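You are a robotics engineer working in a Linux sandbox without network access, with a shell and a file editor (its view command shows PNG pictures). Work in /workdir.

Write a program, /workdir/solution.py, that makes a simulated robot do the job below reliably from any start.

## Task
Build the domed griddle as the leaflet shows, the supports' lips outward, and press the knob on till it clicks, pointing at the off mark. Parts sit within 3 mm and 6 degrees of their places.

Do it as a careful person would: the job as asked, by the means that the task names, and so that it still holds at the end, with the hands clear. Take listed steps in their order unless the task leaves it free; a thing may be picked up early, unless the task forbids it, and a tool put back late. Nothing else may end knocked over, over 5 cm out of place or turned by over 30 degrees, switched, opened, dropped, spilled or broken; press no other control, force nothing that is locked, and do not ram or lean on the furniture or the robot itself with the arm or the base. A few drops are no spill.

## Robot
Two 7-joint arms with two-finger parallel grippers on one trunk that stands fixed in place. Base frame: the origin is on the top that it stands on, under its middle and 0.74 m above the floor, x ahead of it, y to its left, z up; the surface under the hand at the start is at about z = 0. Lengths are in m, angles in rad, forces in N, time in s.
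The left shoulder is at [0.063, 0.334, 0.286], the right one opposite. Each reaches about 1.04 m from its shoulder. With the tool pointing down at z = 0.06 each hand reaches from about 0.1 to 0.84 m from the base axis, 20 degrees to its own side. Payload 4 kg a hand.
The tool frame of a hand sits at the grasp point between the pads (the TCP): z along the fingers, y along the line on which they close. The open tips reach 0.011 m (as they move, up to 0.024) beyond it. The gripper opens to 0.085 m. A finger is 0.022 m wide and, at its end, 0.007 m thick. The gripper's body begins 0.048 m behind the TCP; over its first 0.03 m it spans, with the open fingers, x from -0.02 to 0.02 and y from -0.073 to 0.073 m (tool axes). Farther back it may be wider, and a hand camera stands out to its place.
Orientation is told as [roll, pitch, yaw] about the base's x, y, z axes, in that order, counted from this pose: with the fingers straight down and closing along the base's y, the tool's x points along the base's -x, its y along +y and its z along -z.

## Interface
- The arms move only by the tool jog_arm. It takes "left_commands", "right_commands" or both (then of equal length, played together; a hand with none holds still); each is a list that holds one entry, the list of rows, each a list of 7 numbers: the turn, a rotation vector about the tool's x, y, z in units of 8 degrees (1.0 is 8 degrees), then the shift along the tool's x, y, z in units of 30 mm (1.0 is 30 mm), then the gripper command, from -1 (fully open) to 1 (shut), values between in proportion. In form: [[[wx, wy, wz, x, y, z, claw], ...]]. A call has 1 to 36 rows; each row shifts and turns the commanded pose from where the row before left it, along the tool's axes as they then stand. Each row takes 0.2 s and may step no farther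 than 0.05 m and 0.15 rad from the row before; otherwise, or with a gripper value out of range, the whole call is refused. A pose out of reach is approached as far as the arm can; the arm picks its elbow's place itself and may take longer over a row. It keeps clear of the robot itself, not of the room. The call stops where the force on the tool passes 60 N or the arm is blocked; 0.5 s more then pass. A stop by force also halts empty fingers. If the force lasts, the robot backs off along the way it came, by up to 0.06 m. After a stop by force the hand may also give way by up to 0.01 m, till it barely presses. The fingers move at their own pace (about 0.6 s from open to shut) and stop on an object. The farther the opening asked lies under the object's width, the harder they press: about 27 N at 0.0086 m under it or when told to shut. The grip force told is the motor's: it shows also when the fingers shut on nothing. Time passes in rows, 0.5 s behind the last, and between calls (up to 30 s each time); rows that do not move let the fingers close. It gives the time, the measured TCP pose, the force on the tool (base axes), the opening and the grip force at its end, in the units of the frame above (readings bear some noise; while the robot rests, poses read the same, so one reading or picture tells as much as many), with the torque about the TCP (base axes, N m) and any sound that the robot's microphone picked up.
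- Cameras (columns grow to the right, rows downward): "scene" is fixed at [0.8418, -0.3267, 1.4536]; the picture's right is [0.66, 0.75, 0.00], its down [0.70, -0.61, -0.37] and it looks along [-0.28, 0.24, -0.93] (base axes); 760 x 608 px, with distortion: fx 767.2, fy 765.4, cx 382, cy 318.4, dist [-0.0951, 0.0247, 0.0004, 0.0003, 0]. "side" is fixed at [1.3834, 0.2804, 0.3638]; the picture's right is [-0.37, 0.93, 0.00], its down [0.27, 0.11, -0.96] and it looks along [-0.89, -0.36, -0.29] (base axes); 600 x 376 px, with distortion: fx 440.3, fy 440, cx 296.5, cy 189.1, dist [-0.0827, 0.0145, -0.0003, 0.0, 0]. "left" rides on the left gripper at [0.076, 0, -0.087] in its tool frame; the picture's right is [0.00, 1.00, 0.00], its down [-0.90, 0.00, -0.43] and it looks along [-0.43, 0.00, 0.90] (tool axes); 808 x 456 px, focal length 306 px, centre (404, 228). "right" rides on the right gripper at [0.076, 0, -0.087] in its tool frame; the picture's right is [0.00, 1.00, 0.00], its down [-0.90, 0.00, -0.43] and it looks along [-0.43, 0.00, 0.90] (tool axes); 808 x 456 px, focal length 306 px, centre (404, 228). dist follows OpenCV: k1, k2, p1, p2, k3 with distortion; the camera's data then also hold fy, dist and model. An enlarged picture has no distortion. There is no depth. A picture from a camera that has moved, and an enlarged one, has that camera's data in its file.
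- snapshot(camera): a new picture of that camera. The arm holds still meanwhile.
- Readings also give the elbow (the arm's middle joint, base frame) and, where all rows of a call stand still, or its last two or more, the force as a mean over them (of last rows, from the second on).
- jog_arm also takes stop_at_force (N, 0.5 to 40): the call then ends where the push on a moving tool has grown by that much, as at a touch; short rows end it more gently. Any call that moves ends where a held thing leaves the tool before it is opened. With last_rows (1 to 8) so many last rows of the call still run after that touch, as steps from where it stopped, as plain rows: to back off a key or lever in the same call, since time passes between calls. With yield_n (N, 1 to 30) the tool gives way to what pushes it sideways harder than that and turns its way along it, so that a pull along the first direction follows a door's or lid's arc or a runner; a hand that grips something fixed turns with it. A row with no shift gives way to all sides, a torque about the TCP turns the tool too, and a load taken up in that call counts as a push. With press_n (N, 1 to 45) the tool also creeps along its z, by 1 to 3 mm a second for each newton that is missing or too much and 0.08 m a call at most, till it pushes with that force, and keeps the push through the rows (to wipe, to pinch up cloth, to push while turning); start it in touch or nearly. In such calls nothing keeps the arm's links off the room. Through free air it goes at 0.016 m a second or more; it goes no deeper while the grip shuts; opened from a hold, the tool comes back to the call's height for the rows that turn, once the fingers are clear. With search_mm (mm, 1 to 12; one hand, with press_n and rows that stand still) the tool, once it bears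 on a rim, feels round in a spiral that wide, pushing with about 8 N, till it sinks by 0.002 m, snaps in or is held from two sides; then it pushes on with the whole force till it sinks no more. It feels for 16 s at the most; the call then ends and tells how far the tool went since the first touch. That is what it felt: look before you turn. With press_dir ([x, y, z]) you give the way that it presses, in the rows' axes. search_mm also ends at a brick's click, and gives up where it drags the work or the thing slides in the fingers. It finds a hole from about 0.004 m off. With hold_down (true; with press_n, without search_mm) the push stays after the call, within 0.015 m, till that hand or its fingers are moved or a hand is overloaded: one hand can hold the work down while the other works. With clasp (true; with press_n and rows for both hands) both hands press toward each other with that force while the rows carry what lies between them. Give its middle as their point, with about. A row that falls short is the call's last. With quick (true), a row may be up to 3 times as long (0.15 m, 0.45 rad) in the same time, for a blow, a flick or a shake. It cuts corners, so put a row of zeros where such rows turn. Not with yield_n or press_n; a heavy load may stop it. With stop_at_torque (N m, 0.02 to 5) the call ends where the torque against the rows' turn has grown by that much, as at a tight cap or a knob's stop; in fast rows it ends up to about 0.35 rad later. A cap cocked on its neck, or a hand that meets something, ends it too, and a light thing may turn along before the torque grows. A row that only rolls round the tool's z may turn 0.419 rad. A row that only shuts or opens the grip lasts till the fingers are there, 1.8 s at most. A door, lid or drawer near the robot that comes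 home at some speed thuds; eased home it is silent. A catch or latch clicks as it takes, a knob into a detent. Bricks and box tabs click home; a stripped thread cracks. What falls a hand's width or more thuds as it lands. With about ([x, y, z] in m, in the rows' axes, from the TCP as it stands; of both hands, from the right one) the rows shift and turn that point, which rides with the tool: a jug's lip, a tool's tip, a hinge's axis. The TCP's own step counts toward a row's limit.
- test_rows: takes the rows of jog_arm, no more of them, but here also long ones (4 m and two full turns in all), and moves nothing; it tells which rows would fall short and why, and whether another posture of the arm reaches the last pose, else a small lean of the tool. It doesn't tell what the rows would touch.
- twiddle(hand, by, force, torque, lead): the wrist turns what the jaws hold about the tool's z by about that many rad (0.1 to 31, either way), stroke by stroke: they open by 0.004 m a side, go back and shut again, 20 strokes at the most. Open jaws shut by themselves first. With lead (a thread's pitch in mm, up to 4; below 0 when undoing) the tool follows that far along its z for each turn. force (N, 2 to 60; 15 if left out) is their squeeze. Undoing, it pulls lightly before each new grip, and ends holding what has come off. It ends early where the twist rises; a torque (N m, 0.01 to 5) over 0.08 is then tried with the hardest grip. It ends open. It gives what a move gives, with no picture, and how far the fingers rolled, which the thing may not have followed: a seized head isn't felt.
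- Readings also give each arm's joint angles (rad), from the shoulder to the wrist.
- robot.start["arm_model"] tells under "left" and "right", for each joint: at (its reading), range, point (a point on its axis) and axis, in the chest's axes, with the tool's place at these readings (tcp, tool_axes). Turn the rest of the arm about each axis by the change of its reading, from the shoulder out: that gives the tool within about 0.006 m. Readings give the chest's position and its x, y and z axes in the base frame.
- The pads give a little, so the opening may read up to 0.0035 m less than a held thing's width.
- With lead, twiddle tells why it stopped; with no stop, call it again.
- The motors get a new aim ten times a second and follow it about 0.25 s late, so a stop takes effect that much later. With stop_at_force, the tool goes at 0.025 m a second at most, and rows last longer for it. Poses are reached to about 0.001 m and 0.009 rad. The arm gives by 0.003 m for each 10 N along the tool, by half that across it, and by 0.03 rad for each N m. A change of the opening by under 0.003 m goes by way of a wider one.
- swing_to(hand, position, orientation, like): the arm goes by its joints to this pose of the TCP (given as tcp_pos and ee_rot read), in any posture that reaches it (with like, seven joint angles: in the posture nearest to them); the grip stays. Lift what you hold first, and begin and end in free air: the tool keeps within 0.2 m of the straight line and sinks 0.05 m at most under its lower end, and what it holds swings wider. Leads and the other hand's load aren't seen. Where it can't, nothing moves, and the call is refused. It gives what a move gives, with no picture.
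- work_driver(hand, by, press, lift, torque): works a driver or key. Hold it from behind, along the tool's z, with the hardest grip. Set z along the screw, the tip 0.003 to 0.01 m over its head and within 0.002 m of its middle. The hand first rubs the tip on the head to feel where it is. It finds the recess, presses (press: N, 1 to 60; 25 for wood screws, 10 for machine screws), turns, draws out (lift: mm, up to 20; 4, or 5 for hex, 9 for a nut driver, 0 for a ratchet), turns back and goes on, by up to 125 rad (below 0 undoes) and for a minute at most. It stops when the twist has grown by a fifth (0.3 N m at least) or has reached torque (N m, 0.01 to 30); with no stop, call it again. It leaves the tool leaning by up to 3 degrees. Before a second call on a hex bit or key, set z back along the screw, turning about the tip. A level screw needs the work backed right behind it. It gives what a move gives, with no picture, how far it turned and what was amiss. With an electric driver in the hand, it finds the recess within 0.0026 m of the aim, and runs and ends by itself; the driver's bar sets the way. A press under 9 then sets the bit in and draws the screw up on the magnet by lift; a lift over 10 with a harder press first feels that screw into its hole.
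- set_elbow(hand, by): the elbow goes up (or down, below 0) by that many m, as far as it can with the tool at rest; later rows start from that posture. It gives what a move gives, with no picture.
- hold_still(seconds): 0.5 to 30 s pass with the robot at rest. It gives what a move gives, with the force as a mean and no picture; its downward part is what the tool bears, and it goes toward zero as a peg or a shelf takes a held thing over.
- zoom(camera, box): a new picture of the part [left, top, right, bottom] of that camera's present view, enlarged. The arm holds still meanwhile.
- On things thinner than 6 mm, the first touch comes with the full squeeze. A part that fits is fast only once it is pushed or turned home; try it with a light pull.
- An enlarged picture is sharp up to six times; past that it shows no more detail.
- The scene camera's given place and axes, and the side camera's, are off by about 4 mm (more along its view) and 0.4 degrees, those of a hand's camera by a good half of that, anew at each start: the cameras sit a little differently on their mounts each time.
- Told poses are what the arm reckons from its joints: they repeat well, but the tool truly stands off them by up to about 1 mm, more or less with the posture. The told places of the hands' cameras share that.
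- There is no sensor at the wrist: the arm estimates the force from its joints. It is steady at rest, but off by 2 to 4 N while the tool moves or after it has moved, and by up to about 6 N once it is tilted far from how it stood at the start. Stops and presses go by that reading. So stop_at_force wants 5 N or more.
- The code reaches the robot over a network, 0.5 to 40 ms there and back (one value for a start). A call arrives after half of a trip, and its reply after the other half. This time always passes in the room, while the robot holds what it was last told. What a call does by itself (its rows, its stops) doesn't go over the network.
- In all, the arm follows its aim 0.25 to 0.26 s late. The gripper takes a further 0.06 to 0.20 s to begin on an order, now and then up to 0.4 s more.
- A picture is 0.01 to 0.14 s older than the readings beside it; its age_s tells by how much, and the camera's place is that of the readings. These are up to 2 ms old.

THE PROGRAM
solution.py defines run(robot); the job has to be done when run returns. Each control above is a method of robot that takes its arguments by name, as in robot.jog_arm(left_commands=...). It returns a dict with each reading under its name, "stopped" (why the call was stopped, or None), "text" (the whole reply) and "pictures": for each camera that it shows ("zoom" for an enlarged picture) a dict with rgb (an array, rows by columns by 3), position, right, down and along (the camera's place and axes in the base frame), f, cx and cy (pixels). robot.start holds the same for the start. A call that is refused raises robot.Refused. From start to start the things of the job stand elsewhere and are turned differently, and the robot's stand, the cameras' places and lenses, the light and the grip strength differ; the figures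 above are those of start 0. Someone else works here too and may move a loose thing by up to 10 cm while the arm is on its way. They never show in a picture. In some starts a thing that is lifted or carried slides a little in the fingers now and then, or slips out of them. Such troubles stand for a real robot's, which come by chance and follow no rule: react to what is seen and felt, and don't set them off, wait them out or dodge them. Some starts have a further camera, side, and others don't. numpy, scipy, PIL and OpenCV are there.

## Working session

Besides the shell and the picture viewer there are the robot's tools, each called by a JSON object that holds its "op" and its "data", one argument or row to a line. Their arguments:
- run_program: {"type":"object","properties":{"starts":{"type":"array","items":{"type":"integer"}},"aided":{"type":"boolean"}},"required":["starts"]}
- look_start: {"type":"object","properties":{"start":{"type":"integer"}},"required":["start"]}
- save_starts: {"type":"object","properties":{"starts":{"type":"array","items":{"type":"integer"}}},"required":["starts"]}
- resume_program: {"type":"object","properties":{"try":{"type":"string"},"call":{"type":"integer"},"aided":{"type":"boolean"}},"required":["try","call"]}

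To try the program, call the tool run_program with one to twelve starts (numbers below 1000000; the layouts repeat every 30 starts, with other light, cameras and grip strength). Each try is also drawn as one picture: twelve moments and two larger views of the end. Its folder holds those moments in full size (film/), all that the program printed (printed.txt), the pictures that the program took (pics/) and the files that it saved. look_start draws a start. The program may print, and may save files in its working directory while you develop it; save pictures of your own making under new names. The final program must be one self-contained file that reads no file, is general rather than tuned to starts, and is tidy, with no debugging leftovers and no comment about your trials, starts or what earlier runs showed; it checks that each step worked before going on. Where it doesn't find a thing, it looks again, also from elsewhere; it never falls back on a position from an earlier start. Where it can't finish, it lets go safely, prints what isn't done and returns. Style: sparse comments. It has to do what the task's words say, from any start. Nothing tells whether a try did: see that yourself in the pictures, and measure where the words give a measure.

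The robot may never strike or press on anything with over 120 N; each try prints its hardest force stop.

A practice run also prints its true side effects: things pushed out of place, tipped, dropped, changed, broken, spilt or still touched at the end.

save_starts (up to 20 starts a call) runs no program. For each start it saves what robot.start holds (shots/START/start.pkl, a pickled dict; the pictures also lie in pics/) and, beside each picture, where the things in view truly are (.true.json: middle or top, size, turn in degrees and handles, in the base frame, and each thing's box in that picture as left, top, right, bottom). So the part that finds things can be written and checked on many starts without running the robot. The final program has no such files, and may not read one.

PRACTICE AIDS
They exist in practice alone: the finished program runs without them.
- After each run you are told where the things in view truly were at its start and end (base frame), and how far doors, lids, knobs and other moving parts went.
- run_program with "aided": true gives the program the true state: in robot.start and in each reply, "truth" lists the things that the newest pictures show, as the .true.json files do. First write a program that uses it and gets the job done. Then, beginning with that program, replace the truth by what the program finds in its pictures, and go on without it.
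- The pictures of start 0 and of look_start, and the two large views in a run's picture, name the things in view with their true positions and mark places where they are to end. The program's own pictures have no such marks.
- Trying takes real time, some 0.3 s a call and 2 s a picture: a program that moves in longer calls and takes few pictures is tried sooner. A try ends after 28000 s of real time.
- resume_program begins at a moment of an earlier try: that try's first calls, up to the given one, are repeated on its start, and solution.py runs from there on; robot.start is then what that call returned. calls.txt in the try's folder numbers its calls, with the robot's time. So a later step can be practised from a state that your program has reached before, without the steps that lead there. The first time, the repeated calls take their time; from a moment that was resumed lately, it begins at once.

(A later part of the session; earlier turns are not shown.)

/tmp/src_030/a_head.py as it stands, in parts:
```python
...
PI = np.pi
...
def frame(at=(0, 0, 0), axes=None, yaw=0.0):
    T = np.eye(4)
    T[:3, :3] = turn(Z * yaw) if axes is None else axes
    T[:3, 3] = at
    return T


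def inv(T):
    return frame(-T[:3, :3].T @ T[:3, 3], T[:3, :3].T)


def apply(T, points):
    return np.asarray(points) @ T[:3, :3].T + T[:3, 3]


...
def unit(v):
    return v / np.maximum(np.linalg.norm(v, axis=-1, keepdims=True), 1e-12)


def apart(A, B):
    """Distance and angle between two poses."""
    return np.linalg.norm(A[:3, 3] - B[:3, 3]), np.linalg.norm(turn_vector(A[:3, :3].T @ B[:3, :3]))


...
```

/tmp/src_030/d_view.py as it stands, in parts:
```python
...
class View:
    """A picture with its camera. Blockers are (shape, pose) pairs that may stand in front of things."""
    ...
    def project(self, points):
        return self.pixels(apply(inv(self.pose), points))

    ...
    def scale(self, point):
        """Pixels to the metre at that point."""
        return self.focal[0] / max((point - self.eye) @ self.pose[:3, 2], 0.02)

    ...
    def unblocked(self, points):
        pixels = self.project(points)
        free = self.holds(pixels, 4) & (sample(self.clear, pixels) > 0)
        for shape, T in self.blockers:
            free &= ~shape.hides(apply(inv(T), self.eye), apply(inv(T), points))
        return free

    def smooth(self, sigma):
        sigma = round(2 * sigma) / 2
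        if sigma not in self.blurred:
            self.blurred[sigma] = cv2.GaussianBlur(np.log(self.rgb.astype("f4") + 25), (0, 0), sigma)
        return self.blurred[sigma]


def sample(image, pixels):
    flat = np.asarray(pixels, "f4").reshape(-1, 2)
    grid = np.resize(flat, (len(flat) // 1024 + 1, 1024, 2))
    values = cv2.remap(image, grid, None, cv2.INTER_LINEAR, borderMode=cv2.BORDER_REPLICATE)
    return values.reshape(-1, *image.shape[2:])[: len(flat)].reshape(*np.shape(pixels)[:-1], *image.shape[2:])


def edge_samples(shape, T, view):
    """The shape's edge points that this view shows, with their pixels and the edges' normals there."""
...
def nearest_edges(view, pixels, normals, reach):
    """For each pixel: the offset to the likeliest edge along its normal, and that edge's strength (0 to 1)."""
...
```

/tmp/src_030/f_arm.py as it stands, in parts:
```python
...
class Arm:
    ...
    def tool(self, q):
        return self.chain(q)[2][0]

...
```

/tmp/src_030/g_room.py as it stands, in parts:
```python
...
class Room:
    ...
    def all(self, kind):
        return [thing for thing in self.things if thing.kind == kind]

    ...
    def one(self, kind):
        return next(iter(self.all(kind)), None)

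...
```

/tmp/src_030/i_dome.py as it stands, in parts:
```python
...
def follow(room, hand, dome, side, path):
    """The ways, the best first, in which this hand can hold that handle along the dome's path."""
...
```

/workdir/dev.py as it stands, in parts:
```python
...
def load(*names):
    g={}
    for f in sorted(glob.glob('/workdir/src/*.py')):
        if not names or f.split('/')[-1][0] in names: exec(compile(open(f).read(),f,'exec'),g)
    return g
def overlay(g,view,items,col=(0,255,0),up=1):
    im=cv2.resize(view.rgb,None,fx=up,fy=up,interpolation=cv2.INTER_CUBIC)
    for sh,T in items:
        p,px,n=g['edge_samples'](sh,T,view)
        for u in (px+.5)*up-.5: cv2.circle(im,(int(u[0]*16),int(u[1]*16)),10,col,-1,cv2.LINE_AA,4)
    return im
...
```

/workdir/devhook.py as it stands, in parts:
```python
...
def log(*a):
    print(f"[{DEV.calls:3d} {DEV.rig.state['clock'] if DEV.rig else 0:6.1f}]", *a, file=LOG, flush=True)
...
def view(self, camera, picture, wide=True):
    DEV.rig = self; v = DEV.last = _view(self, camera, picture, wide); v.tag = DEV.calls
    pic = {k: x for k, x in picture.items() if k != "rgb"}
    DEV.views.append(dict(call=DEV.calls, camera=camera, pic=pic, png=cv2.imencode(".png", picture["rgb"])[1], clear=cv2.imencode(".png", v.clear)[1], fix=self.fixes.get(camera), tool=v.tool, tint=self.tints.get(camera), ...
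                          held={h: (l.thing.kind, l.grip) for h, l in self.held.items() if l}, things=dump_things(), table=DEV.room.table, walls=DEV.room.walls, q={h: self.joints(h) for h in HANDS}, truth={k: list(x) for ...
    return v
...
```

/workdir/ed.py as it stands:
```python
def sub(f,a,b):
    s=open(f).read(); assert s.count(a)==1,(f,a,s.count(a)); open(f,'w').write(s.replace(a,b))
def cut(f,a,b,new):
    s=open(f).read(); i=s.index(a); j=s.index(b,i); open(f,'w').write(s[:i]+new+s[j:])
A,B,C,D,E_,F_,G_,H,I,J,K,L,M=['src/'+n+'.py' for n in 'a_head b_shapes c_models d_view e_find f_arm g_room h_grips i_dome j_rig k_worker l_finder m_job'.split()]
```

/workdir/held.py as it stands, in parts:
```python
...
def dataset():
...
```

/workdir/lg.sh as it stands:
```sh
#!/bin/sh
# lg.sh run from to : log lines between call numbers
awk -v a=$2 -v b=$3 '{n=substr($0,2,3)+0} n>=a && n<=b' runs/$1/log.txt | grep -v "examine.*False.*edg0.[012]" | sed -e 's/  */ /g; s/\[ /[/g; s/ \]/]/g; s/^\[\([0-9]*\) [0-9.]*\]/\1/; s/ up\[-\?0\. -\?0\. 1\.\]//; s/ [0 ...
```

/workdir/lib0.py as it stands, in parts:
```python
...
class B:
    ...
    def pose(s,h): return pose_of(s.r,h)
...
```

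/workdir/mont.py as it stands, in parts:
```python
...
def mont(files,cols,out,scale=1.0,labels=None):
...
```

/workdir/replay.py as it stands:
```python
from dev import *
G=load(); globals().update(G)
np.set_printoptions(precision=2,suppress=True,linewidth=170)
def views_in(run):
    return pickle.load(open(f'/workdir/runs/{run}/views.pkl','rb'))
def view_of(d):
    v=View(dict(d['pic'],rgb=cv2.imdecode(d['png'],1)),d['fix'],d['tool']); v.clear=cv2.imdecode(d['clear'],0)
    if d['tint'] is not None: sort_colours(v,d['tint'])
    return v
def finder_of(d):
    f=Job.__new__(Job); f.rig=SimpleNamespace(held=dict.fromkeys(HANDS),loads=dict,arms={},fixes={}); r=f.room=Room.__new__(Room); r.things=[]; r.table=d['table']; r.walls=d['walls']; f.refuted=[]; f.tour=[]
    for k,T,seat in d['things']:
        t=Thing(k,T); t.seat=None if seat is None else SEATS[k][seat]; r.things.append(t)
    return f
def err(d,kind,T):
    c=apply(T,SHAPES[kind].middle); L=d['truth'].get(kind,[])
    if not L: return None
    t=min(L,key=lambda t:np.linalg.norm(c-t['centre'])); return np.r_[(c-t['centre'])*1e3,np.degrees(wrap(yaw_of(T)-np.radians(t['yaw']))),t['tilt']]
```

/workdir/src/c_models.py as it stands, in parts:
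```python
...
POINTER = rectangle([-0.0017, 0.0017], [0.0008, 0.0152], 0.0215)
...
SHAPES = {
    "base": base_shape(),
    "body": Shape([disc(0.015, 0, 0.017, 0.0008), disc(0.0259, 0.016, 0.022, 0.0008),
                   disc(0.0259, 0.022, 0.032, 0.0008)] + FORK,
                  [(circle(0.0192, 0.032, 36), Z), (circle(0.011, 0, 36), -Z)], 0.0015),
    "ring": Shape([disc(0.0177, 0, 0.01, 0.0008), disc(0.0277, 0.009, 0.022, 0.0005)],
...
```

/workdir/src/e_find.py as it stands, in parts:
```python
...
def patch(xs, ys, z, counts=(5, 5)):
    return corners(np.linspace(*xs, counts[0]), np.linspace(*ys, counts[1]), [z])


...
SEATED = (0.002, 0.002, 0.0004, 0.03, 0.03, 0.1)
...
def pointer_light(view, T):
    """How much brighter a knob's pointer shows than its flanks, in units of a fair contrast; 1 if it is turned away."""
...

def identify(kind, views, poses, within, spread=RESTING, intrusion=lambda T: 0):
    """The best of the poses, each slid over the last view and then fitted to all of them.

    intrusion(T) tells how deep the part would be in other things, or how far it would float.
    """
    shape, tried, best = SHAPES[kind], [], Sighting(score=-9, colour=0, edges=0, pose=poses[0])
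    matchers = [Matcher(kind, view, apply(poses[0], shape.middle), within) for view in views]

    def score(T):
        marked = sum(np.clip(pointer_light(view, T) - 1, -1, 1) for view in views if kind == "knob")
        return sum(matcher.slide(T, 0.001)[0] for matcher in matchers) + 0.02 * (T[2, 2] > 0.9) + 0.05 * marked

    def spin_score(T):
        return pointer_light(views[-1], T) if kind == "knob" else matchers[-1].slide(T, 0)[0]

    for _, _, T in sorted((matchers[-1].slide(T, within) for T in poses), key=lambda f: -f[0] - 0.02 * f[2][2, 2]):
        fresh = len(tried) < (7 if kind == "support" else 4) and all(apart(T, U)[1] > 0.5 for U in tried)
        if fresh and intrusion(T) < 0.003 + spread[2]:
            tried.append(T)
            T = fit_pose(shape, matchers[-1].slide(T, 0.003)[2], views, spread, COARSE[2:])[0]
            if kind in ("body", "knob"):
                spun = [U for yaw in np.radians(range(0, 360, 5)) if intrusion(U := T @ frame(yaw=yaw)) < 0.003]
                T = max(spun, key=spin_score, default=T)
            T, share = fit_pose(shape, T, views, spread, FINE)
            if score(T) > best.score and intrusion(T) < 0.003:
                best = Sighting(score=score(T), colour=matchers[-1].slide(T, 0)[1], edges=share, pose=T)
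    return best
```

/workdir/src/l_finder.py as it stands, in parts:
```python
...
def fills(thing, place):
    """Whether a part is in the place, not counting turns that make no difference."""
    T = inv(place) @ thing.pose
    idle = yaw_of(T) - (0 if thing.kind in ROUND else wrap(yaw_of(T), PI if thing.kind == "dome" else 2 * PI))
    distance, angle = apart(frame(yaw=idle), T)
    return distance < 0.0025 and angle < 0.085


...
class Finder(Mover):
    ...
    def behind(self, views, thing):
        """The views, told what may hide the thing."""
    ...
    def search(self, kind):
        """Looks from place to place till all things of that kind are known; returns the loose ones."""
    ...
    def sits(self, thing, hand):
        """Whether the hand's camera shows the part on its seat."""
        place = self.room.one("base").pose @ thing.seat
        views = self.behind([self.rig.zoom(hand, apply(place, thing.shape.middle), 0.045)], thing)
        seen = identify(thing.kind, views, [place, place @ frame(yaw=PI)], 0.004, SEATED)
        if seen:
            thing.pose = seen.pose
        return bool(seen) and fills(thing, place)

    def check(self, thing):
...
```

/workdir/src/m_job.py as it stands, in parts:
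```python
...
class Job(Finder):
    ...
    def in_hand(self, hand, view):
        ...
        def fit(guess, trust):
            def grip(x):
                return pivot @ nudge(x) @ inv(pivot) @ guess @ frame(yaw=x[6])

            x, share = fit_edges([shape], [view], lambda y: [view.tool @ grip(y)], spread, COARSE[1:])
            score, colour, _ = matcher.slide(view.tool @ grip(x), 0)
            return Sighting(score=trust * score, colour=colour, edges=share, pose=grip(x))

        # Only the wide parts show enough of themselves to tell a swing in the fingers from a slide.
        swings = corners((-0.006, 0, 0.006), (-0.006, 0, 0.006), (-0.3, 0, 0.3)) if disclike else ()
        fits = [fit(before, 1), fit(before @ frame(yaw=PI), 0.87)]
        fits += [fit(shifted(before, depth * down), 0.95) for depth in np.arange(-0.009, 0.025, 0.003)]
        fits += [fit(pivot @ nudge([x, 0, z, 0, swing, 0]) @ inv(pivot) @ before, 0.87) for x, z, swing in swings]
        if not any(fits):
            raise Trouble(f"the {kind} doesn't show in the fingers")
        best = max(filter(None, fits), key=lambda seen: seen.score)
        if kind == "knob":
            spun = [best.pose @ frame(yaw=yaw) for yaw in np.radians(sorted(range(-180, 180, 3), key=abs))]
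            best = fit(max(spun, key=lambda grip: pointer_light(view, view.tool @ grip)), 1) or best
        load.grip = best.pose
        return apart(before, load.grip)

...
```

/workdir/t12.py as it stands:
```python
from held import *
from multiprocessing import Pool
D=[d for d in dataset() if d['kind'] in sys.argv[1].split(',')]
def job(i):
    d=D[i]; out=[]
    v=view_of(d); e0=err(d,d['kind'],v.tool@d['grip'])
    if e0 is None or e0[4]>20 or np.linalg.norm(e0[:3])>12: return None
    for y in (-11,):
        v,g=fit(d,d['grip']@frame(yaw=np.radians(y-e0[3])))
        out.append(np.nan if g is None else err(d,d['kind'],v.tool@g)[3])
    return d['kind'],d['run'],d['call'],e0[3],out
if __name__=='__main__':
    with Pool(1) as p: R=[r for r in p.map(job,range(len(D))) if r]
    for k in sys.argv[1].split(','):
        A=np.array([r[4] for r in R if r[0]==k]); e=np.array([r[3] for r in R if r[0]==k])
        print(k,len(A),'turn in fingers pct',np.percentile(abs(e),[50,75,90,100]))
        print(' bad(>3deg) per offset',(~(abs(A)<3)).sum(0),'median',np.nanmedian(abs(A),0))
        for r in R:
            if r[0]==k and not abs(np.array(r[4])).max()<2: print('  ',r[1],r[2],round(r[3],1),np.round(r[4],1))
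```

```bash
cd /workdir && export OMP_NUM_THREADS=1 OPENBLAS_NUM_THREADS=1 && python3 - <<'EOF'
from ed import *
sub(E_,'''def identify(kind,''','''def fork_match(view, T):
    """How many samples of a body's fork lie on the view's edges, in tens."""
    points, pixels, normals = edge_samples(SHAPES["body"], T, view)
    fork, near = np.linalg.norm(points[:, :2], axis=1) > 0.027, 0.0005 * view.scale(T[:3, 3])
    if not fork.any():
        return 0
    offset, strength = nearest_edges(view, pixels[fork], normals[fork], 2 * near)
    return strength[np.abs(offset) < near].sum() / 10


def identify(kind,''')
cut(M,'''        if kind == "knob":
            spun = [best''','''        load.grip = best.pose''','''        if marked:
            # A round part may roll a little as the fingers shut, farther than the fit can follow.
            cue, most = (pointer_light, 30) if kind == "knob" else (fork_match, 8)
            spun = [best.pose @ frame(yaw=yaw) for yaw in np.radians(range(-most, most + 1))]
            cues = np.array([cue(view, view.tool @ grip) for grip in spun])
            if cues.max() > cues[most] + 0.5:
                best = fit(spun[cues.argmax()], 1) or best
''')
EOF
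sed -i 's/for y in (-11,)/for y in ((0,-11,6) if d["kind"]=="knob" else (0,5.6,-5.6))/; s/abs(np.array(r\[4\])).max()<2/abs(np.array(r[4])).max()<2.5/' t12.py; time python3 t12.py knob,body
```

```text
Still running in the background as job /tmp/bash_jobs.1000/ceeda2fc65e6 (pid 13925).
```

```bash
cd /workdir && grep -n "can't be put" runs/032_start104/log.txt; ./lg.sh 032_start104 255 330 190 | grep -v "fit \[\|spotted\|measure_base\|examine\|settle" | head -100
```

```text
453:[283  536.4] ! fit_part the support can't be put there with this grip
460:[287  538.2] ! set_down the support can't be put there with this grip
255 . jog_a 1 r[248.3 -269.6 46.5] F[0.8 1.6 -1.2] g0.014 
256 . jog_a 6 r[255.1 -267.3 115.8] F[1.6 0.4 -2.] g0.014 
257 . swing 0 l[281.3 459. 238.5] F[-1.5 -1.9 -0.1] g0.0241 dq0.01 
257 route right 2
258 . swing 0 r[375.7 -212.2 193.9] F[1.1 0.1 -2.7] g0.014 dq0.01 
259 . swing 0 r[390.7 14.8 149.7] F[1.4 0.7 -2.1] g0.014 dq0.01 
261 . jog_a 3 r[385.2 13.3 110.8] F[0.8 0.8 -1.7] g0.014 
263 in_hand support change 1.3mm 0.1deg ERR[0. -0.1 0.2] dyaw0.2 tilt0
264 . jog_a 3 r[386.1 13.7 102.] F[0. 0.8 -3.] g0.014 
265 . jog_a 12 stop_=7 r[386.1 13.4 87.6] F[1.4 1.2 -0.7] g0.014 STOP in row 11 (right hand): touch 
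265 lower True [0.3 -0.3 1.]
266 . jog_a 1 r[386.1 13.4 87.6] F[1.3 1.3 -1.] g0.0241 
267 . jog_a 6 r[392. 14.3 153.1] F[1. 0.9 -1.6] g0.0241 
268 sits support True off [0.5 0.3 0.1] yaw-1.0 up[0.01 0. 1.] col0.83 edg0.85 ERR[-0.6 0.1 0.1] dyaw0.0 tilt0
268 > fit_part support
268 plan_move support right goal[541. -37.1 41.3] yaw-47.0 c1.5 w0.0132 lean0
268 > study support
269 . swing 0 r[608.8 -146.8 145.8] F[1.5 0.6 1.2] g0.0241 dq0.01 
271 plan_move support NONE
271 plan_move support left goal[541. -37.1 41.3] yaw-47.0 c5.2 w0.0218 lean40
271 > take
272 . jog_a 1 l[281.7 459.2 238.5] F[-2.4 -3.1 1.3] g0.0353 
273 . swing 0 r[707.2 -150.9 531.6] F[0.3 -0.1 2.1] g0.0241 dq0.03 
274 . swing 0 l[676.6 65.5 209.] F[0.8 -2.1 0.8] g0.0353 dq0.01 
275 . swing 0 l[571.3 -146.2 115.1] F[2. -0.2 0.7] g0.0353 dq0.02 
277 . jog_a 1 l[571.5 -146. 115.2] F[1.3 -0.2 0.] g0.0353 
278 . jog_a 20 stop_=7 l[591.6 -149.3 27.2] F[-0.1 -0.4 2.2] g0.0353 
279 . jog_a 1 l[591.5 -149.4 27.5] F[0.1 -0.8 2.6] g0.022 
280 . jog_a 8 l[571.6 -145.7 114.4] F[0.3 0.2 0.3] g0.022 
281 REFUSED swing_to it found no way there; nothing moved {'position': array([0.65, -0.31, 0.22]), 'like': array([0.45, 1.08, -0.42, 1.03, -1.11, 0.41, 0.2])} left [array([0.686, 0.899, -0.4
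281 route left 2
282 REFUSED swing_to it found no way there; nothing moved {'position': array([0.67, -0.31, 0.21]), 'like': array([0.41, 1.09, -0.6 , 1.1 , -1.01, 0.11, 0.45])} left [array([0.686, 0.899, -0.
283 REFUSED swing_to it found no way there; nothing moved {'position': array([0.71, -0.25, 0.18]), 'like': array([0.51, 1.08, -0.05, 1.01, -1.38, 0.56, 0.2])} left [array([0.686, 0.899, -0.4
283 ! fit_part the support can't be put there with this grip
284 . jog_a 5 l[559.2 -143.5 178.9] F[0.8 -2.1 -0.4] g0.022 
284 > set_down left
285 REFUSED swing_to it found no way there; nothing moved {'position': array([0.6 , 0.26, 0.15]), 'like': array([-0.16, 0.51, -0.37, 2.13, -0.66, -0.22, 0.78])} left [array([0.67 , 0.799, -0
285 route left 2
286 REFUSED swing_to it found no way there; nothing moved {'position': array([0.76, 0.06, 0.25]), 'like': array([0.43, 0.8 , 0.06, 1.87, -0.08, -0.92, 1.9])} left [array([0.67 , 0.799, -0.53
287 REFUSED swing_to it found no way there; nothing moved {'position': array([0.74, -0.02, 0.23]), 'like': array([0.04, 0.81, -0.48, 1.46, -1.09, 0.17, 1.83])} left [array([0.67 , 0.799, -0.
287 ! set_down the support can't be put there with this grip
287 > ease_down
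288 . jog_a 36 stop_=6 l[559.9 -142.2 36.1] F[-1.2 -1.5 0.3] g0.022 STOP in row 36 (left hand): touch 
289 . jog_a 1 l[559.8 -142.2 36.3] F[1.4 -1.2 -0.2] g0.032 
290 . jog_a 9 l[533.1 -137.6 140.5] F[-0.7 0.5 1.] g0.032 
290 > fit_part support
290 plan_move support NONE
290 > study support
290 route left 3
291 . swing 0 l[299.5 -239.8 511.3] F[1.9 -1.7 2.7] g0.032 dq0.01 
292 . swing 0 l[131.5 -149. 570.3] F[0.1 -3.9 1.8] g0.032 dq0.02 
293 . swing 0 l[50.7 54.1 593.9] F[-0.2 -1.8 2.2] g0.032 dq0.01 
294 . swing 0 r[571.3 -144.1 134.5] F[1.2 0. 0.5] g0.0241 dq0.02 
296 plan_move support NONE
296 plan_move support NONE
296 plan_move support right goal[725. -150. 0.] yaw90.0 c4.4 w0.0218 lean30
296 > take
297 . jog_a 1 r[571.3 -144. 134.5] F[1. 0.1 0.5] g0.0353 
298 . swing 0 r[551.3 -141.7 115.1] F[1.3 -0.8 2.8] g0.0353 dq0.03 
299 plan_move support right goal[725. -150. 0.] yaw90.0 c4.9 w0.0218 lean20
300 . jog_a 1 r[551.5 -141.8 115.2] F[1.1 -0.7 2.8] g0.0353 
301 . swing 0 r[556.6 -141.8 115.2] F[-0.1 0.3 0.8] g0.0353 dq0.03 
303 . jog_a 1 r[555.4 -141.8 115.2] F[0. 0.7 1.7] g0.0353 
304 . jog_a 19 stop_=7 r[564.7 -142.8 28.4] F[1.6 -0.7 1.6] g0.0353 
305 . jog_a 1 r[564.6 -142.8 28.6] F[1.3 -0.5 2.4] g0.022 
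306 . jog_a 7 r[554.6 -141.2 114.9] F[1.2 0.3 0.5] g0.022 
306 > set_down right
306 route right 2
307 . swing 0 r[639.9 25.8 165.4] F[0.2 -0.6 1.3] g0.022 dq0.03 
308 . swing 0 r[643.7 -150. 150.1] F[0.1 -0.2 0.9] g0.022 dq0.02 
309 . jog_a 6 r[702.8 -149.7 65.4] F[0. -1.1 3.] g0.022 
309 > ease_down
310 . jog_a 11 stop_=6 r[702.9 -149.4 35.2] F[0. -0.1 4.2] g0.022 STOP in row 10 (right hand): touch 
311 . jog_a 1 r[702.9 -149.4 35.2] F[0.1 -0.1 3.5] g0.0324 
312 . jog_a 10 r[649.3 -150.6 140.2] F[0.4 -0.8 3.] g0.0324 
312 > fit_part support
312 plan_move support right goal[541. -37.1 41.3] yaw-47.0 c1.8 w0.0132 lean1
312 > study support
312 route right 2
313 . swing 0 r[651.5 -42.3 137.2] F[2.4 -0.3 2.7] g0.0324 dq0.02 
314 . swing 0 r[695. -74.2 105.5] F[0.7 0.5 2.4] g0.0324 dq0.02 
315 . swing 0 r[690.7 -162.5 141.] F[1. 1.7 1.8] g0.0324 dq0.02 
317 plan_move support right goal[541. -37.1 41.3] yaw-47.0 c1.7 w0.0132 lean0
317 > take
318 . jog_a 1 r[690.5 -162.2 140.7] F[0.9 1.4 1.6] g0.0263 
319 . swing 0 r[727.8 -148.4 115.] F[0.7 0. 0.1] g0.0263 dq0.02 
321 . jog_a 1 r[726.9 -149.4 115.5] F[1.2 0.9 -0.3] g0.0263 
322 . jog_a 15 stop_=7 r[726.8 -149.3 47.3] F[1.8 0.4 0.1] g0.0263 
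323 . jog_a 1 r[726.9 -149.3 47.6] F[2.1 0.5 0.7] g0.014 
324 . jog_a 6 r[726.7 -149.5 114.8] F[1.2 0.1 -0.5] g0.014 
324 route right 2
325 . swing 0 r[710.8 -58.1 159.7] F[2.1 -0.8 -0.4] g0.014 dq0.01 
326 . swing 0 r[541. -37.1 150.] F[1.5 0.6 -0.2] g0.014 dq0.01 
328 . jog_a 3 r[540.6 -37.2 112.3] F[-0.3 1. -0.5] g0.014 
330 in_hand support change 0.5mm 0.3deg ERR[0.4 -0. -0.3] dyaw-0.3 tilt1
```

```bash
cat /tmp/bash_jobs.1000/ceeda2fc65e6/stdout /tmp/bash_jobs.1000/ceeda2fc65e6/stderr; cd /workdir; grep -n "FORCED\|slipped\|in_hand support" runs/032_start142/log.txt | cut -c1-150 | grep -v "! set_down\|! ease\|! take"
```

```text
knob 88 turn in fingers pct [0.62 1.12 1.81 8.42]
 bad(>3deg) per offset [1 5 6] median [0.38 0.37 0.44]
   017_start20 170 -3.4 [-1.3 -8.2  0.9]
   018_start1 179 -3.6 [0.7 0.7 4.3]
   019_start16 267 -1.6 [-0.1  2.7  3.1]
   020_start1 388 -2.9 [-0.6 -0.6  4.5]
   021_start20 172 -2.1 [-4.  -9.4 -1.6]
   022_start1 176 -4.5 [0.6 1.5 4.7]
   022_start20 168 -1.6 [-1.4 -7.   1.3]
   022_start4 223 -0.9 [-0.2 -3.3  0. ]
   023_start61 205 0.8 [1.4 2.  4.3]
   032_start121 182 1.3 [-0.3 -8.5  3.4]
body 102 turn in fingers pct [0.4  0.75 2.57 9.23]
 bad(>3deg) per offset [ 1  7 13] median [0.26 0.31 0.4 ]
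   018_start24 30 -0.1 [-0.2  4.2 -6. ]
   018_start9 32 0.0 [-0.   0.  -5.4]
   019_start24 29 -0.2 [-0.1 -0.1 -5.8]
   019_start4 28 -2.6 [-0.   5.8 -6.6]
   019_start9 32 0.1 [ -0.    0.  -13.8]
   020_start24 29 0.3 [ 0.3  0.3 -5.4]
   021_start9 32 0.1 [  0.1   0.  -14. ]
   022_start4 28 0.4 [ 0.3  4.7 -7.7]
   023_start64 28 -0.1 [ 0.   5.5 -7.8]
   023_start69 34 0.7 [ 0.9  0.9 -4.7]
   026_start72 28 -0.9 [-0.8 -0.8 -6.3]
   032_start104 71 1.1 [ 0.6 12.9 -9.2]
   032_start147 63 4.4 [-1.7  8.3 -2.9]
   032_start147 79 9.2 [-3.4  8.7 -3.5]

real	9m44.647s
user	9m37.115s
sys	0m3.923s
130:[ 97  169.1] in_hand support change 1.2mm 0.3deg  ERR[-0.9  0.2  0.3] dyaw0.4 tilt0 0.2s
140:[105  177.3] in_hand support change 0.5mm 0.3deg  ERR[-0.7  0.   0.7] dyaw-0.2 tilt0 0.2s
175:[129  232.9] in_hand support change 22.2mm 1.1deg  ERR[ 0.   0.  -1.6] dyaw0.0 tilt3 0.2s
181:[135  237.6] in_hand support change 0.3mm 0.5deg  ERR[-0.3 -0.3 -1.3] dyaw-0.2 tilt1 0.2s
211:[154  270.4] ! fit_part the support slipped out of the fingers
259:[183  317.1] FORCED DROP support [545.8 -44.7 119.5]
261:[186  320.5] ! fit_part the support slipped out of the fingers
289:[200  348.1] ! fit_part the support slipped out of the fingers
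318:[216  377.7] ! fit_part the support slipped out of the fingers
343:[231  399.9] FORCED DROP support [ 566.8 -289.9  126.9]
346:[234  403.2] ! fit_part the support slipped out of the fingers
411:[270  469.8] ! fit_part the support slipped out of the fingers
438:[293  506.4] in_hand support change 0.4mm 0.1deg  ERR[-0.9 -0.4 -0.3] dyaw0.2 tilt0 0.2s
465:[310  540.0] FORCED DROP knob [381.7   6.9 131.1]
467:[313  543.6] ! fit_part the knob slipped out of the fingers
```

```bash
cd /workdir && python3 - <<'EOF'
import re,glob,numpy as np
R={}
for f in glob.glob('runs/0[23]*/log.txt'):
    for l in open(f):
        m=re.search(r'sits (\w+) (True|False) off \[(.*?)\] yaw(\S+) up\[(.*?)\].*dyaw(\S+)',l)
        if m:
            k=m[1]; up=np.array(m[5].split(),float); yaw=0 if k in('ring','cap') else float(m[4]); a=np.hypot(yaw,np.degrees(np.hypot(*up[:2])))
            R.setdefault(k,[]).append((a,m[2]=='True',f.split('/')[1],l[1:4],float(m[6])))
for k,v in R.items():
    print(k,len(v),[(round(a,1),r,c,e) for a,t,r,c,e in sorted(v,reverse=True) if t and a>3])
EOF
```

```text
body 66 []
ring 66 []
cap 176 []
support 580 []
knob 200 [(np.float64(4.8), '020_start12', '292', 5.0), (np.float64(4.6), '032_start121', '189', 1.9), (np.float64(4.6), '022_start4', '287', -4.2), (np.float64(4.4), '020_start10', '589', -1.9), (np.float64(4.3), '020_start15', '503', 3.1), (np.float64(4.2), '022_start3', '221', -3.2), (np.float64(4.2), '021_start22', '226', 3.9), (np.float64(4.2), '020_start29', '359', -2.0), (np.float64(4.1), '022_start6', '247', -3.1), (np.float64(4.1), '020_start3', '485', 5.1), (np.float64(3.7), '022_start3', '287', -2.8), (np.float64(3.6), '021_start22', '351', 3.3), (np.float64(3.5), '022_start6', '274', -2.5), (np.float64(3.3), '022_start9', '199', -1.8), (np.float64(3.1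), '021_start22', '219', 2.9)]
```

```bash
cd /workdir && export OMP_NUM_THREADS=1 OPENBLAS_NUM_THREADS=1 && cat > t19.py <<'EOF'
from held import *
import re
K=SHAPES['knob']
if not os.path.exists('/tmp/knobs.pkl'):
    out=[]
    for f in sorted(glob.glob('/workdir/runs/0[23]*/views.pkl')):
        run=f.split('/')[-2]; calls={int(l[1:4]) for l in open(f[:-9]+'log.txt') if 'sits knob' in l}
        for d in views_in(run):
            if d['call'] in calls and not d['wide'] and d['tint'] is not None:
                fd=finder_of(d); t=fd.room.one('knob')
                if t is None or t.seat is None: continue
                v=view_of(d); place=fd.room.one('base').pose@t.seat
                s=identify('knob',fd.behind([v],t),[place,place@frame(yaw=PI)],0.004,SEATED)
                out.append((run,d['call'],'sits',d,s.pose))
    for d in dataset():
        if d['kind']=='knob':
            for off in (0,-11):
                v,g=fit(d,d['grip']@frame(yaw=np.radians(off)))
                if g is not None: out.append((d['run'],d['call'],'held',{k:x for k,x in d.items() if k!='snap'},v.tool@g))
    pickle.dump(out,open('/tmp/knobs.pkl','wb'))
out=pickle.load(open('/tmp/knobs.pkl','rb'))
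def pointer_turn(view,T,half,ys):
    grid=patch((-half,half),ys,POINTER[0,2],(41,12)).reshape(41,12,3)
    light=sample(view.smooth(1),view.project(apply(T,grid))).mean(-1)
    weight=(light-(light.min(0)+light.max(0))/2).clip(0)+1e-9
    return -np.polyfit(grid[0,:,1],(weight*grid[...,0]).sum(0)/weight.sum(0),1)[0]
rows=[]
for run,c,what,d,T in out:
    v=View(dict(d['pic'],rgb=cv2.imdecode(d['png'],1)),d['fix'],d['tool']); e=err(d,'knob',T)
    if e is None or e[4]>10: continue
    r=[e[3]]
    for half,ys in ((0.0035,(0.003,0.0125)),(0.004,(0.0025,0.012)),(0.003,(0.0025,0.0135))):
        U=T@frame(yaw=pointer_turn(v,T,half,ys)); r.append(err(d,'knob',U)[3])
    rows.append((what,run,c,unit(apply(inv(T),v.eye)-0.021*Z)[2],r))
for what in('sits','held'):
    A=np.array([r[4] for r in rows if r[0]==what]); print(what,len(A),'median',np.median(abs(A),0),'p95',np.percentile(abs(A),95,axis=0),'max',abs(A).max(0))
for r in rows:
    if max(abs(np.array(r[4])))>2.5: print(r[:3],round(r[3],2),np.round(r[4],1))
EOF
time python3 t19.py
```

```text
Traceback (most recent call last):
  File "/workdir/t19.py", line 28, in <module>
    for run,c,what,d,T in out:
        ^^^^^^^^^^^^^^
ValueError: not enough values to unpack (expected 5, got 4)

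real	0m0.831s
user	0m0.544s
sys	0m0.180s
```

```bash
cd /workdir && export OMP_NUM_THREADS=1 OPENBLAS_NUM_THREADS=1 && ls -la /tmp/knobs.pkl && sed -i 's#/tmp/knobs.pkl#/tmp/knobs2.pkl#g' t19.py && time python3 t19.py
```

```text
-rw-r--r-- 1 agent agent 120462212 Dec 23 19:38 /tmp/knobs.pkl
sits 200 median [0.4  0.33 0.33 0.34] p95 [44.37 31.94 31.8  31.2 ] max [179.92 174.71 179.03 173.82]
held 176 median [0.42 0.39 0.41 0.39] p95 [2.61 1.78 1.64 1.82] max [12.69  3.23  3.26  5.01]
('sits', '020_start24', 266) 0.77 [ 9.5 12.8 13.   6.8]
('sits', '021_start0', 233) 0.77 [-10.2  -4.8  -0.1  -8.7]
('sits', '021_start22', 215) 0.94 [ -2.2 -11.3 -13.7  -8.5]
('sits', '021_start22', 318) 0.75 [144.8 141.2 140.9 142.2]
('sits', '021_start9', 203) 0.77 [150.3 146.2 147.2 143.4]
('sits', '022_start1', 192) 0.77 [-137.4 -144.7 -151.  -140.9]
('sits', '022_start2', 174) 0.76 [39.9 26.2 26.1 25.6]
('sits', '022_start5', 189) 0.76 [-160.1 -174.7 -179.  -172.1]
('sits', '022_start6', 271) 0.75 [-8.9  0.5 -1.3 -4.2]
('sits', '023_start62', 195) 0.75 [131.3 142.1 147.2 138.5]
('sits', '023_start63', 210) 0.77 [-130.  -145.8 -146.3 -143.7]
('sits', '023_start66', 238) 0.76 [-10.2 -14.5 -14.6 -14.1]
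('sits', '025_start102', 233) 0.77 [169.2 166.2 166.  169.1]
('sits', '025_start113', 176) 0.76 [ 175.2 -173.7 -173.4 -166.6]
('sits', '026_start72', 180) 0.77 [-179.9  174.1  172.3  173.8]
('sits', '026_start76', 176) 0.78 [14.7 10.1 13.8 12. ]
('sits', '026_start79', 190) 0.76 [159.6 160.2 160.4 161.7]
('sits', '026_start82', 210) 0.99 [-10.3  -1.5  -3.9  -3.4]
('sits', '029_start119', 170) 0.9 [-0.3 -6.8 -6.1 -4. ]
('held', '017_start20', 170) 0.39 [-3.8 -1.8 -1.6 -1.7]
('held', '017_start20', 170) 0.39 [-3.6 -1.8 -1.8 -1.9]
('held', '019_start16', 267) 0.9 [ 2.9 -0.8 -0.7 -0.8]
('held', '021_start20', 172) 1.0 [-2.2 -0.4 -0.4  5. ]
('held', '021_start20', 172) 1.0 [-12.7  -0.3  -0.4  -0.6]
('held', '022_start1', 176) 0.23 [-2.6  2.4  2.4  2.3]
('held', '022_start2', 160) 0.66 [-3.   0.5  0.4  0.5]
('held', '022_start20', 168) 0.38 [-1.9 -3.2 -3.2 -3.1]
('held', '022_start20', 168) 0.38 [-2.3 -3.  -3.3 -3. ]
('held', '022_start3', 184) 0.66 [-5.4 -0.6 -0.6 -0.6]
('held', '022_start4', 223) 0.54 [-2.6 -2.  -2.2 -2.5]
('held', '022_start4', 223) 0.54 [-3.3 -1.9 -2.2 -2.8]
('held', '032_start121', 182) 0.19 [-7.2 -1.3 -1.3 -1.6]
real	1m44.637s
user	1m41.800s
sys	0m2.436s
```

```bash
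cd /workdir && export OMP_NUM_THREADS=1 OPENBLAS_NUM_THREADS=1 && python3 - <<'EOF'
from held import *
K=SHAPES['knob']; out=pickle.load(open('/tmp/knobs2.pkl','rb')); ims=[];lab=[]
for run,c,what,d,T in out:
    if (run,c) in [('020_start24',266),('021_start0',233),('021_start22',215),('021_start22',318),('022_start2',174),('022_start6',271),('023_start66',238),('025_start102',233),('026_start76',176),('026_start82',210),('029_start119',170),('026_start79',190)]:
        v=view_of(d); im=overlay(G,v,[(K,T)],(255,255,0)); im[v.clear==0]//=2; ims.append(im[:,150:650]); lab.append(f'{run} {c}')
        print(run,c,[l.strip()[12:110] for l in open(f'runs/{run}/log.txt') if 'sits knob' in l and int(l[1:4])==c])
mont(ims,4,'/tmp/m.png',0.8,lab)
EOF
```

```text
020_start24 266 [' sits knob False off [0. 0. 0.] yaw-0.0 up[-0.  0.  1.] col0.00 edg0.00 ERR[-0.6 -0.1 -0.7] dyaw-0']
021_start0 233 [' sits knob False off [-2.9  7.5 -0. ] yaw-175.0 up[0. 0. 1.] col-0.07 edg0.70 ERR[ 1.9 -7.4 -0.8] ']
021_start22 215 [' sits knob False off [-0.5 -3.4  0. ] yaw-1.9 up[-0. -0.  1.] col0.57 edg0.47 ERR[-3.2  0.  -0.2] ']
021_start22 318 [' sits knob False off [ 0.1 -0.2  0. ] yaw80.1 up[0. 0. 1.] col-0.09 edg0.95 ERR[-0.2 -0.  -0.7] dy']
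022_start2 174 [' sits knob False off [0. 0. 0.] yaw180.0 up[0. 0. 1.] col0.00 edg0.00 ERR[-1.1 -0.1 -0.5] dyaw179.']
022_start6 271 [' sits knob False off [0. 0. 0.] yaw-0.0 up[ 0. -0.  1.] col0.00 edg0.00 ERR[-0.4 -1.1 -0.8] dyaw1.']
023_start66 238 [' sits knob False off [0.1 0.4 0. ] yaw-10.0 up[-0.01 -0.    1.  ] col-0.08 edg0.91 ERR[ 0.2 -0.4 -']
025_start102 233 [' sits knob False off [0. 0. 0.] yaw170.0 up[-0.  0.  1.] col0.00 edg0.00 ERR[ 0.7  0.3 -0. ] dyaw1']
026_start76 176 [' sits knob False off [0.7 9.9 0. ] yaw14.9 up[-0.  0.  1.] col-0.00 edg0.27 ERR[-2.8  7.9 -0.1] dy']
026_start79 190 [' sits knob False off [0. 0. 0.] yaw160.0 up[ 0. -0.  1.] col0.00 edg0.00 ERR[-0.8 -0.  -0.3] dyaw1']
026_start82 210 [' sits knob False off [-1.5 -1.6  0. ] yaw-9.6 up[-0. -0.  1.] col0.49 edg0.43 ERR[-1.8  0.5 -0.5] ']
029_start119 170 [' sits knob True off [-0.  -2.3  0. ] yaw-0.4 up[0. 0. 1.] col0.57 edg0.37 ERR[ 0.1  2.2 -0.2] dyaw']
```

View /tmp/m.png

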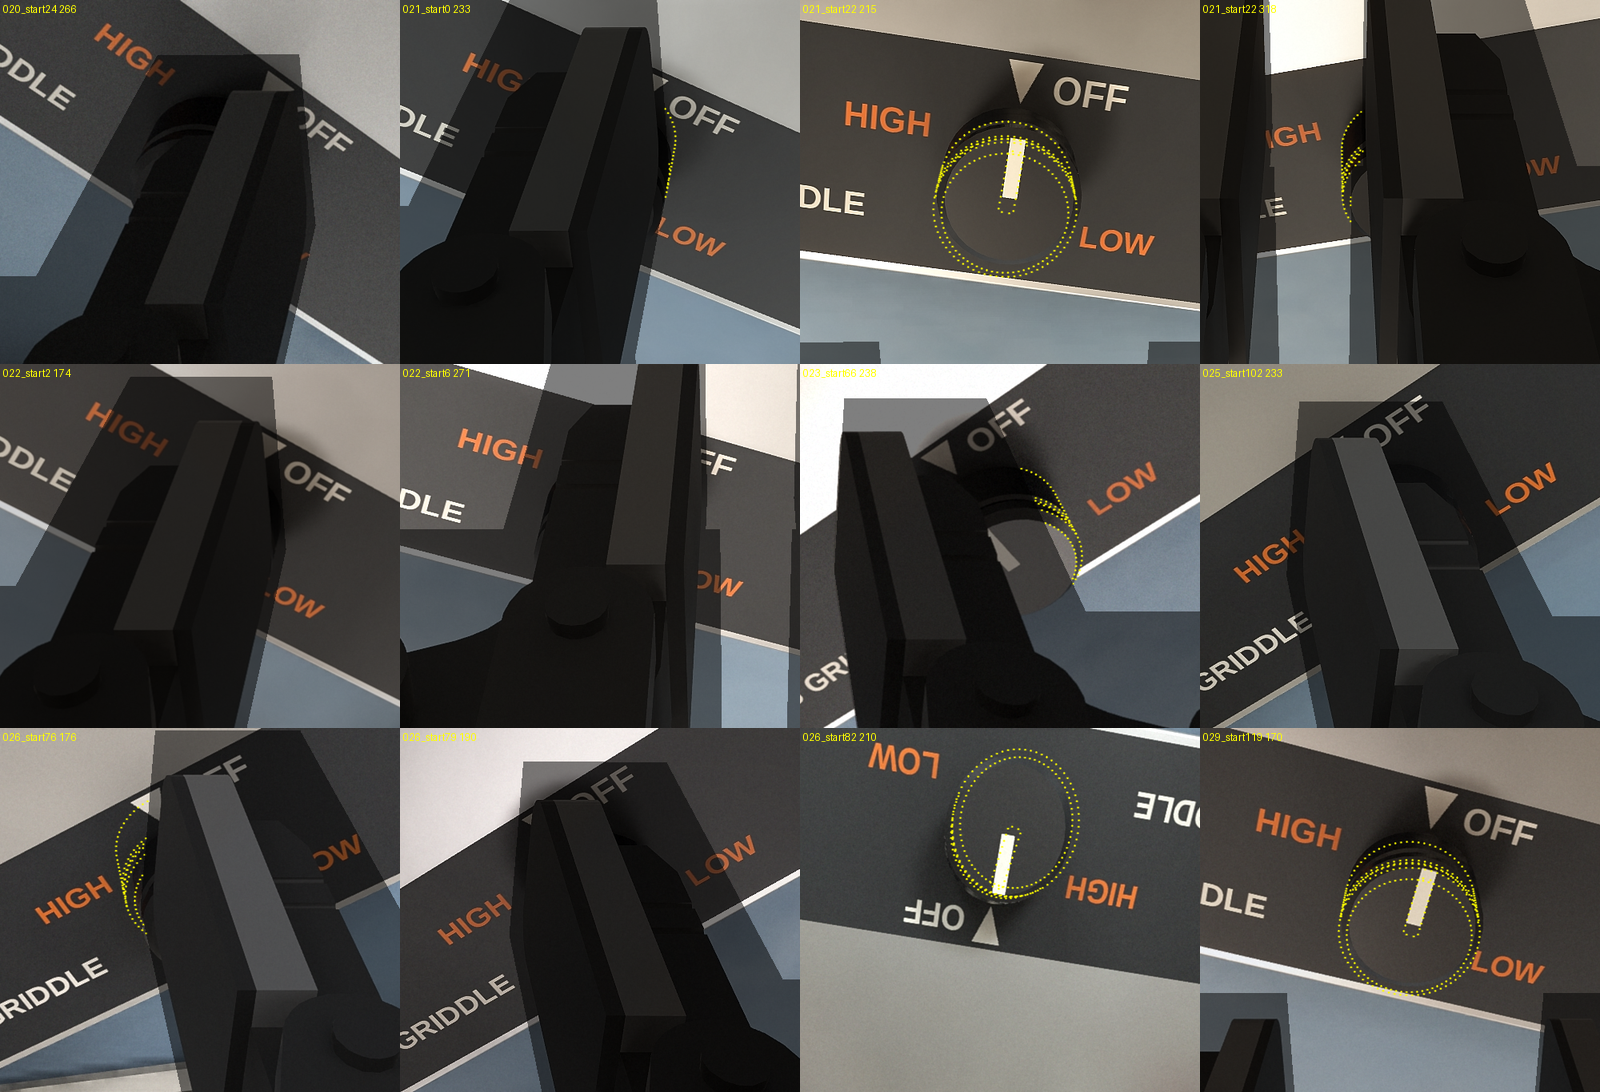

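```bash
cd /workdir && export OMP_NUM_THREADS=1 OPENBLAS_NUM_THREADS=1 && python3 - <<'EOF'
from ed import *
cut(E_,'def fork_match(view, T):','def identify(kind,','''def pointer_turn(view, T):
    """By how much a knob is turned on from that pose, going by the run of its bright pointer; 0 if none shows."""
    grid = patch((-0.0045, 0.0045), (0.003, 0.012), POINTER[0, 2], (41, 12)).reshape(41, 12, 3)
    light = sample(view.smooth(1), view.project(apply(T, grid))).mean(-1)
    stripe = (light - (light.min(0) + light.max(0)) / 2).clip(0)
    if stripe.max(0).min() < 0.1:
        return 0.0
    return -np.polyfit(grid[0, :, 1], (stripe * grid[..., 0]).sum(0) / stripe.sum(0), 1)[0]


def fork_turn(view, T):
    """By how much a body is turned on from that pose, going by the edges of its fork; 0 if that isn't clear."""
    yaws, matched, near = np.radians(range(-8, 9)), np.zeros(17), 0.0005 * view.scale(T[:3, 3])
    for k, yaw in enumerate(yaws):
        points, pixels, normals = edge_samples(SHAPES["body"], T @ frame(yaw=yaw), view)
        fork = np.linalg.norm(points[:, :2], axis=1) > 0.027
        if fork.any():
            offset, strength = nearest_edges(view, pixels[fork], normals[fork], 2 * near)
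            matched[k] = strength[np.abs(offset) < near].sum()
    return yaws[np.argmax(matched + 5 * (yaws == 0))]


''')
cut(M,'''        best = max(filter(None, fits)''','''        return apart(before, load.grip)''','''        load.grip = max(filter(None, fits), key=lambda seen: seen.score).pose
        # A round part may roll as the fingers shut, farther than the fit can follow.
        for further in {"knob": [pointer_turn] * 3, "body": [fork_turn]}.get(kind, ()):
            load.grip = load.grip @ frame(yaw=further(view, view.tool @ load.grip))
''')
sub(L,'''        return bool(seen) and fills(thing, place)
''','''        return bool(seen) and fills(thing, place) and (thing.kind != "knob" or pointer_light(views[0], seen.pose) > 1)
''')
EOF
cat > t20.py <<'EOF'
from held import *
out=pickle.load(open('/tmp/knobs2.pkl','rb')); L=[]
for run,c,what,d,T in out:
    if what=='sits':
        v=View(dict(d['pic'],rgb=cv2.imdecode(d['png'],1)),d['fix'],d['tool']); e=err(d,'knob',T)
        L.append((round(float(pointer_light(v,T)),2),run,c,round(e[3],1)))
print(sorted(L)[:26])
EOF
python3 t20.py; sed -i 's/(0,-11,6) if/(0,-11,11,17) if/' t12.py; time python3 t12.py knob
```

```text
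[(0.21, '021_start9', 203, np.float64(150.3)), (0.28, '026_start76', 176, np.float64(14.7)), (0.34, '021_start0', 233, np.float64(-10.2)), (0.41, '023_start62', 195, np.float64(131.3)), (0.59, '022_start5', 189, np.float64(-160.1)), (0.78, '023_start63', 210, np.float64(-130.0)), (0.86, '022_start2', 174, np.float64(39.9)), (0.9, '025_start113', 176, np.float64(175.2)), (0.98, '022_start1', 192, np.float64(-137.4)), (1.3, '022_start6', 271, np.float64(-8.9)), (1.36, '026_start79', 190, np.float64(159.6)), (1.58, '020_start24', 266, np.float64(9.5)), (1.62, '021_start22', 318, np.float64(144.8)), (1.95, '026_start72', 180, np.float64(-179.9)), (2.12, '025_start102', 233, np.float64(169.2)), (2.6, '022_start4', 265, np.float64(0.8)), (2.65, '022_start3', 244, np.float64(0.9)), (2.67, '023_start62', 201, np.float64(0.0)), (2.71, '021_start22', 226, np.float64(0.1)), (2.71, '026_start79', 196, np.float64(-0.5)), (2.72, '023_start62', 222, np.float64(-0.5)), (2.79, '023_start62', 188, np.float64(-0.3)), (2.79, '023_start64', 173, np.float64(0.1)), (2.83, '022_start3', 264, np.float64(0.3)), (2.83, '023_start64', 166, np.float64(0.0)), (3.17, '029_start123', 292, np.float64(-0.1))]
knob 88 turn in fingers pct [0.62 1.12 1.81 8.42]
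 bad(>3deg) per offset [1 1 1 1] median [0.43 0.43 0.43 0.41]
   022_start1 176 -4.5 [2.6 2.6 2.8 2.7]
   022_start20 168 -1.6 [-3.3 -3.5 -3.3 -3.3]
real	2m5.627s
user	2m3.272s
sys	0m2.378s
```

```bash
cd /workdir && export OMP_NUM_THREADS=1 OPENBLAS_NUM_THREADS=1 && python3 - <<'EOF'
from ed import *
sub(L,'''        seen = identify(thing.kind, views, [place, place @ frame(yaw=PI)], 0.004, SEATED)
''','''        if thing.kind == "knob" and not views[0].unblocked(apply(place, POINTER)).all():
            return False
        seen = identify(thing.kind, views, [place, place @ frame(yaw=PI)], 0.004, SEATED)
''')
sub(L,''' and (thing.kind != "knob" or pointer_light(views[0], seen.pose) > 1)''','')
EOF
cat > t20.py <<'EOF'
from held import *
out=pickle.load(open('/tmp/knobs2.pkl','rb')); L=[]
for run,c,what,d,T in out:
    if what=='sits':
        v=View(dict(d['pic'],rgb=cv2.imdecode(d['png'],1)),d['fix'],d['tool']); v.clear=cv2.imdecode(d['clear'],0); e=err(d,'knob',T)
        f=finder_of(d); t=f.room.one('knob'); f.behind([v],t); place=f.room.one('base').pose@t.seat
        L.append((bool(v.unblocked(apply(place,POINTER)).all()),run,c,round(float(e[3]),1)))
print('hidden',[l[1:] for l in L if not l[0]]); print('shown, >2.5',[l[1:] for l in L if l[0] and abs(l[3])>2.5])
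EOF
python3 t20.py; sed -i 's/else (0,5.6,-5.6)/else (0,5.6)/' t12.py; time python3 t12.py body
```

```text
hidden [('020_start1', 402, -2.2), ('020_start12', 268, -0.5), ('020_start12', 292, -0.4), ('020_start15', 511, -0.6), ('020_start19', 563, -0.2), ('020_start24', 266, 9.5), ('021_start0', 233, -10.2), ('021_start22', 318, 144.8), ('021_start9', 203, 150.3), ('022_start1', 192, -137.4), ('022_start2', 174, 39.9), ('022_start3', 244, 0.9), ('022_start4', 265, 0.8), ('022_start5', 189, -160.1), ('022_start6', 271, -8.9), ('023_start62', 195, 131.3), ('023_start63', 210, -130.0), ('023_start66', 238, -10.2), ('023_start67', 200, 0.5), ('025_start102', 233, 169.2), ('025_start103', 222, 0.1), ('025_start113', 176, 175.2), ('026_start72', 180, -179.9), ('026_start76', 176, 14.7), ('026_start79', 190, 159.6)]
shown, >2.5 [('026_start82', 210, -10.3)]
body 102 turn in fingers pct [0.4  0.75 2.57 9.23]
 bad(>3deg) per offset [1 7] median [0.27 0.34]
   018_start24 30 -0.1 [-0.2  4.2]
   019_start4 28 -2.6 [-0.   5.8]
   022_start4 28 0.4 [0.3 4.7]
   023_start64 28 -0.1 [0.  5.5]
   032_start104 71 1.1 [ 0.6 14.1]
   032_start147 63 4.4 [-2.7  8.3]
   032_start147 79 9.2 [-3.4  8.7]
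real	4m52.762s
user	4m50.761s
sys	0m2.012s
```

```bash
cd /workdir && python3 - <<'EOF'
import re,glob,collections
C=collections.Counter()
for f in sorted(glob.glob('runs/0[23]*/log.txt')):
    n=0;kind=''
    for l in open(f):
        if '> take' in l:
            if n: C[kind,'gave up',n]+=1
            n=0
        m=re.search(r'in_hand (\w+)',l); kind=m[1] if m else kind
        if 'lower False' in l: n+=1
        if 'lower True' in l: C[kind,'ok after',n]+=1; n=0
for k in sorted(C): print(k,C[k])
EOF
```

```text
('body', 'gave up', 1) 1
('body', 'gave up', 6) 1
('body', 'ok after', 0) 66
('cap', 'ok after', 0) 66
('knob', 'ok after', 0) 66
('ring', 'ok after', 0) 64
('ring', 'ok after', 1) 2
('support', 'gave up', 6) 1
('support', 'ok after', 0) 186
('support', 'ok after', 1) 13
('support', 'ok after', 2) 1
('the', 'gave up', 2) 1
```

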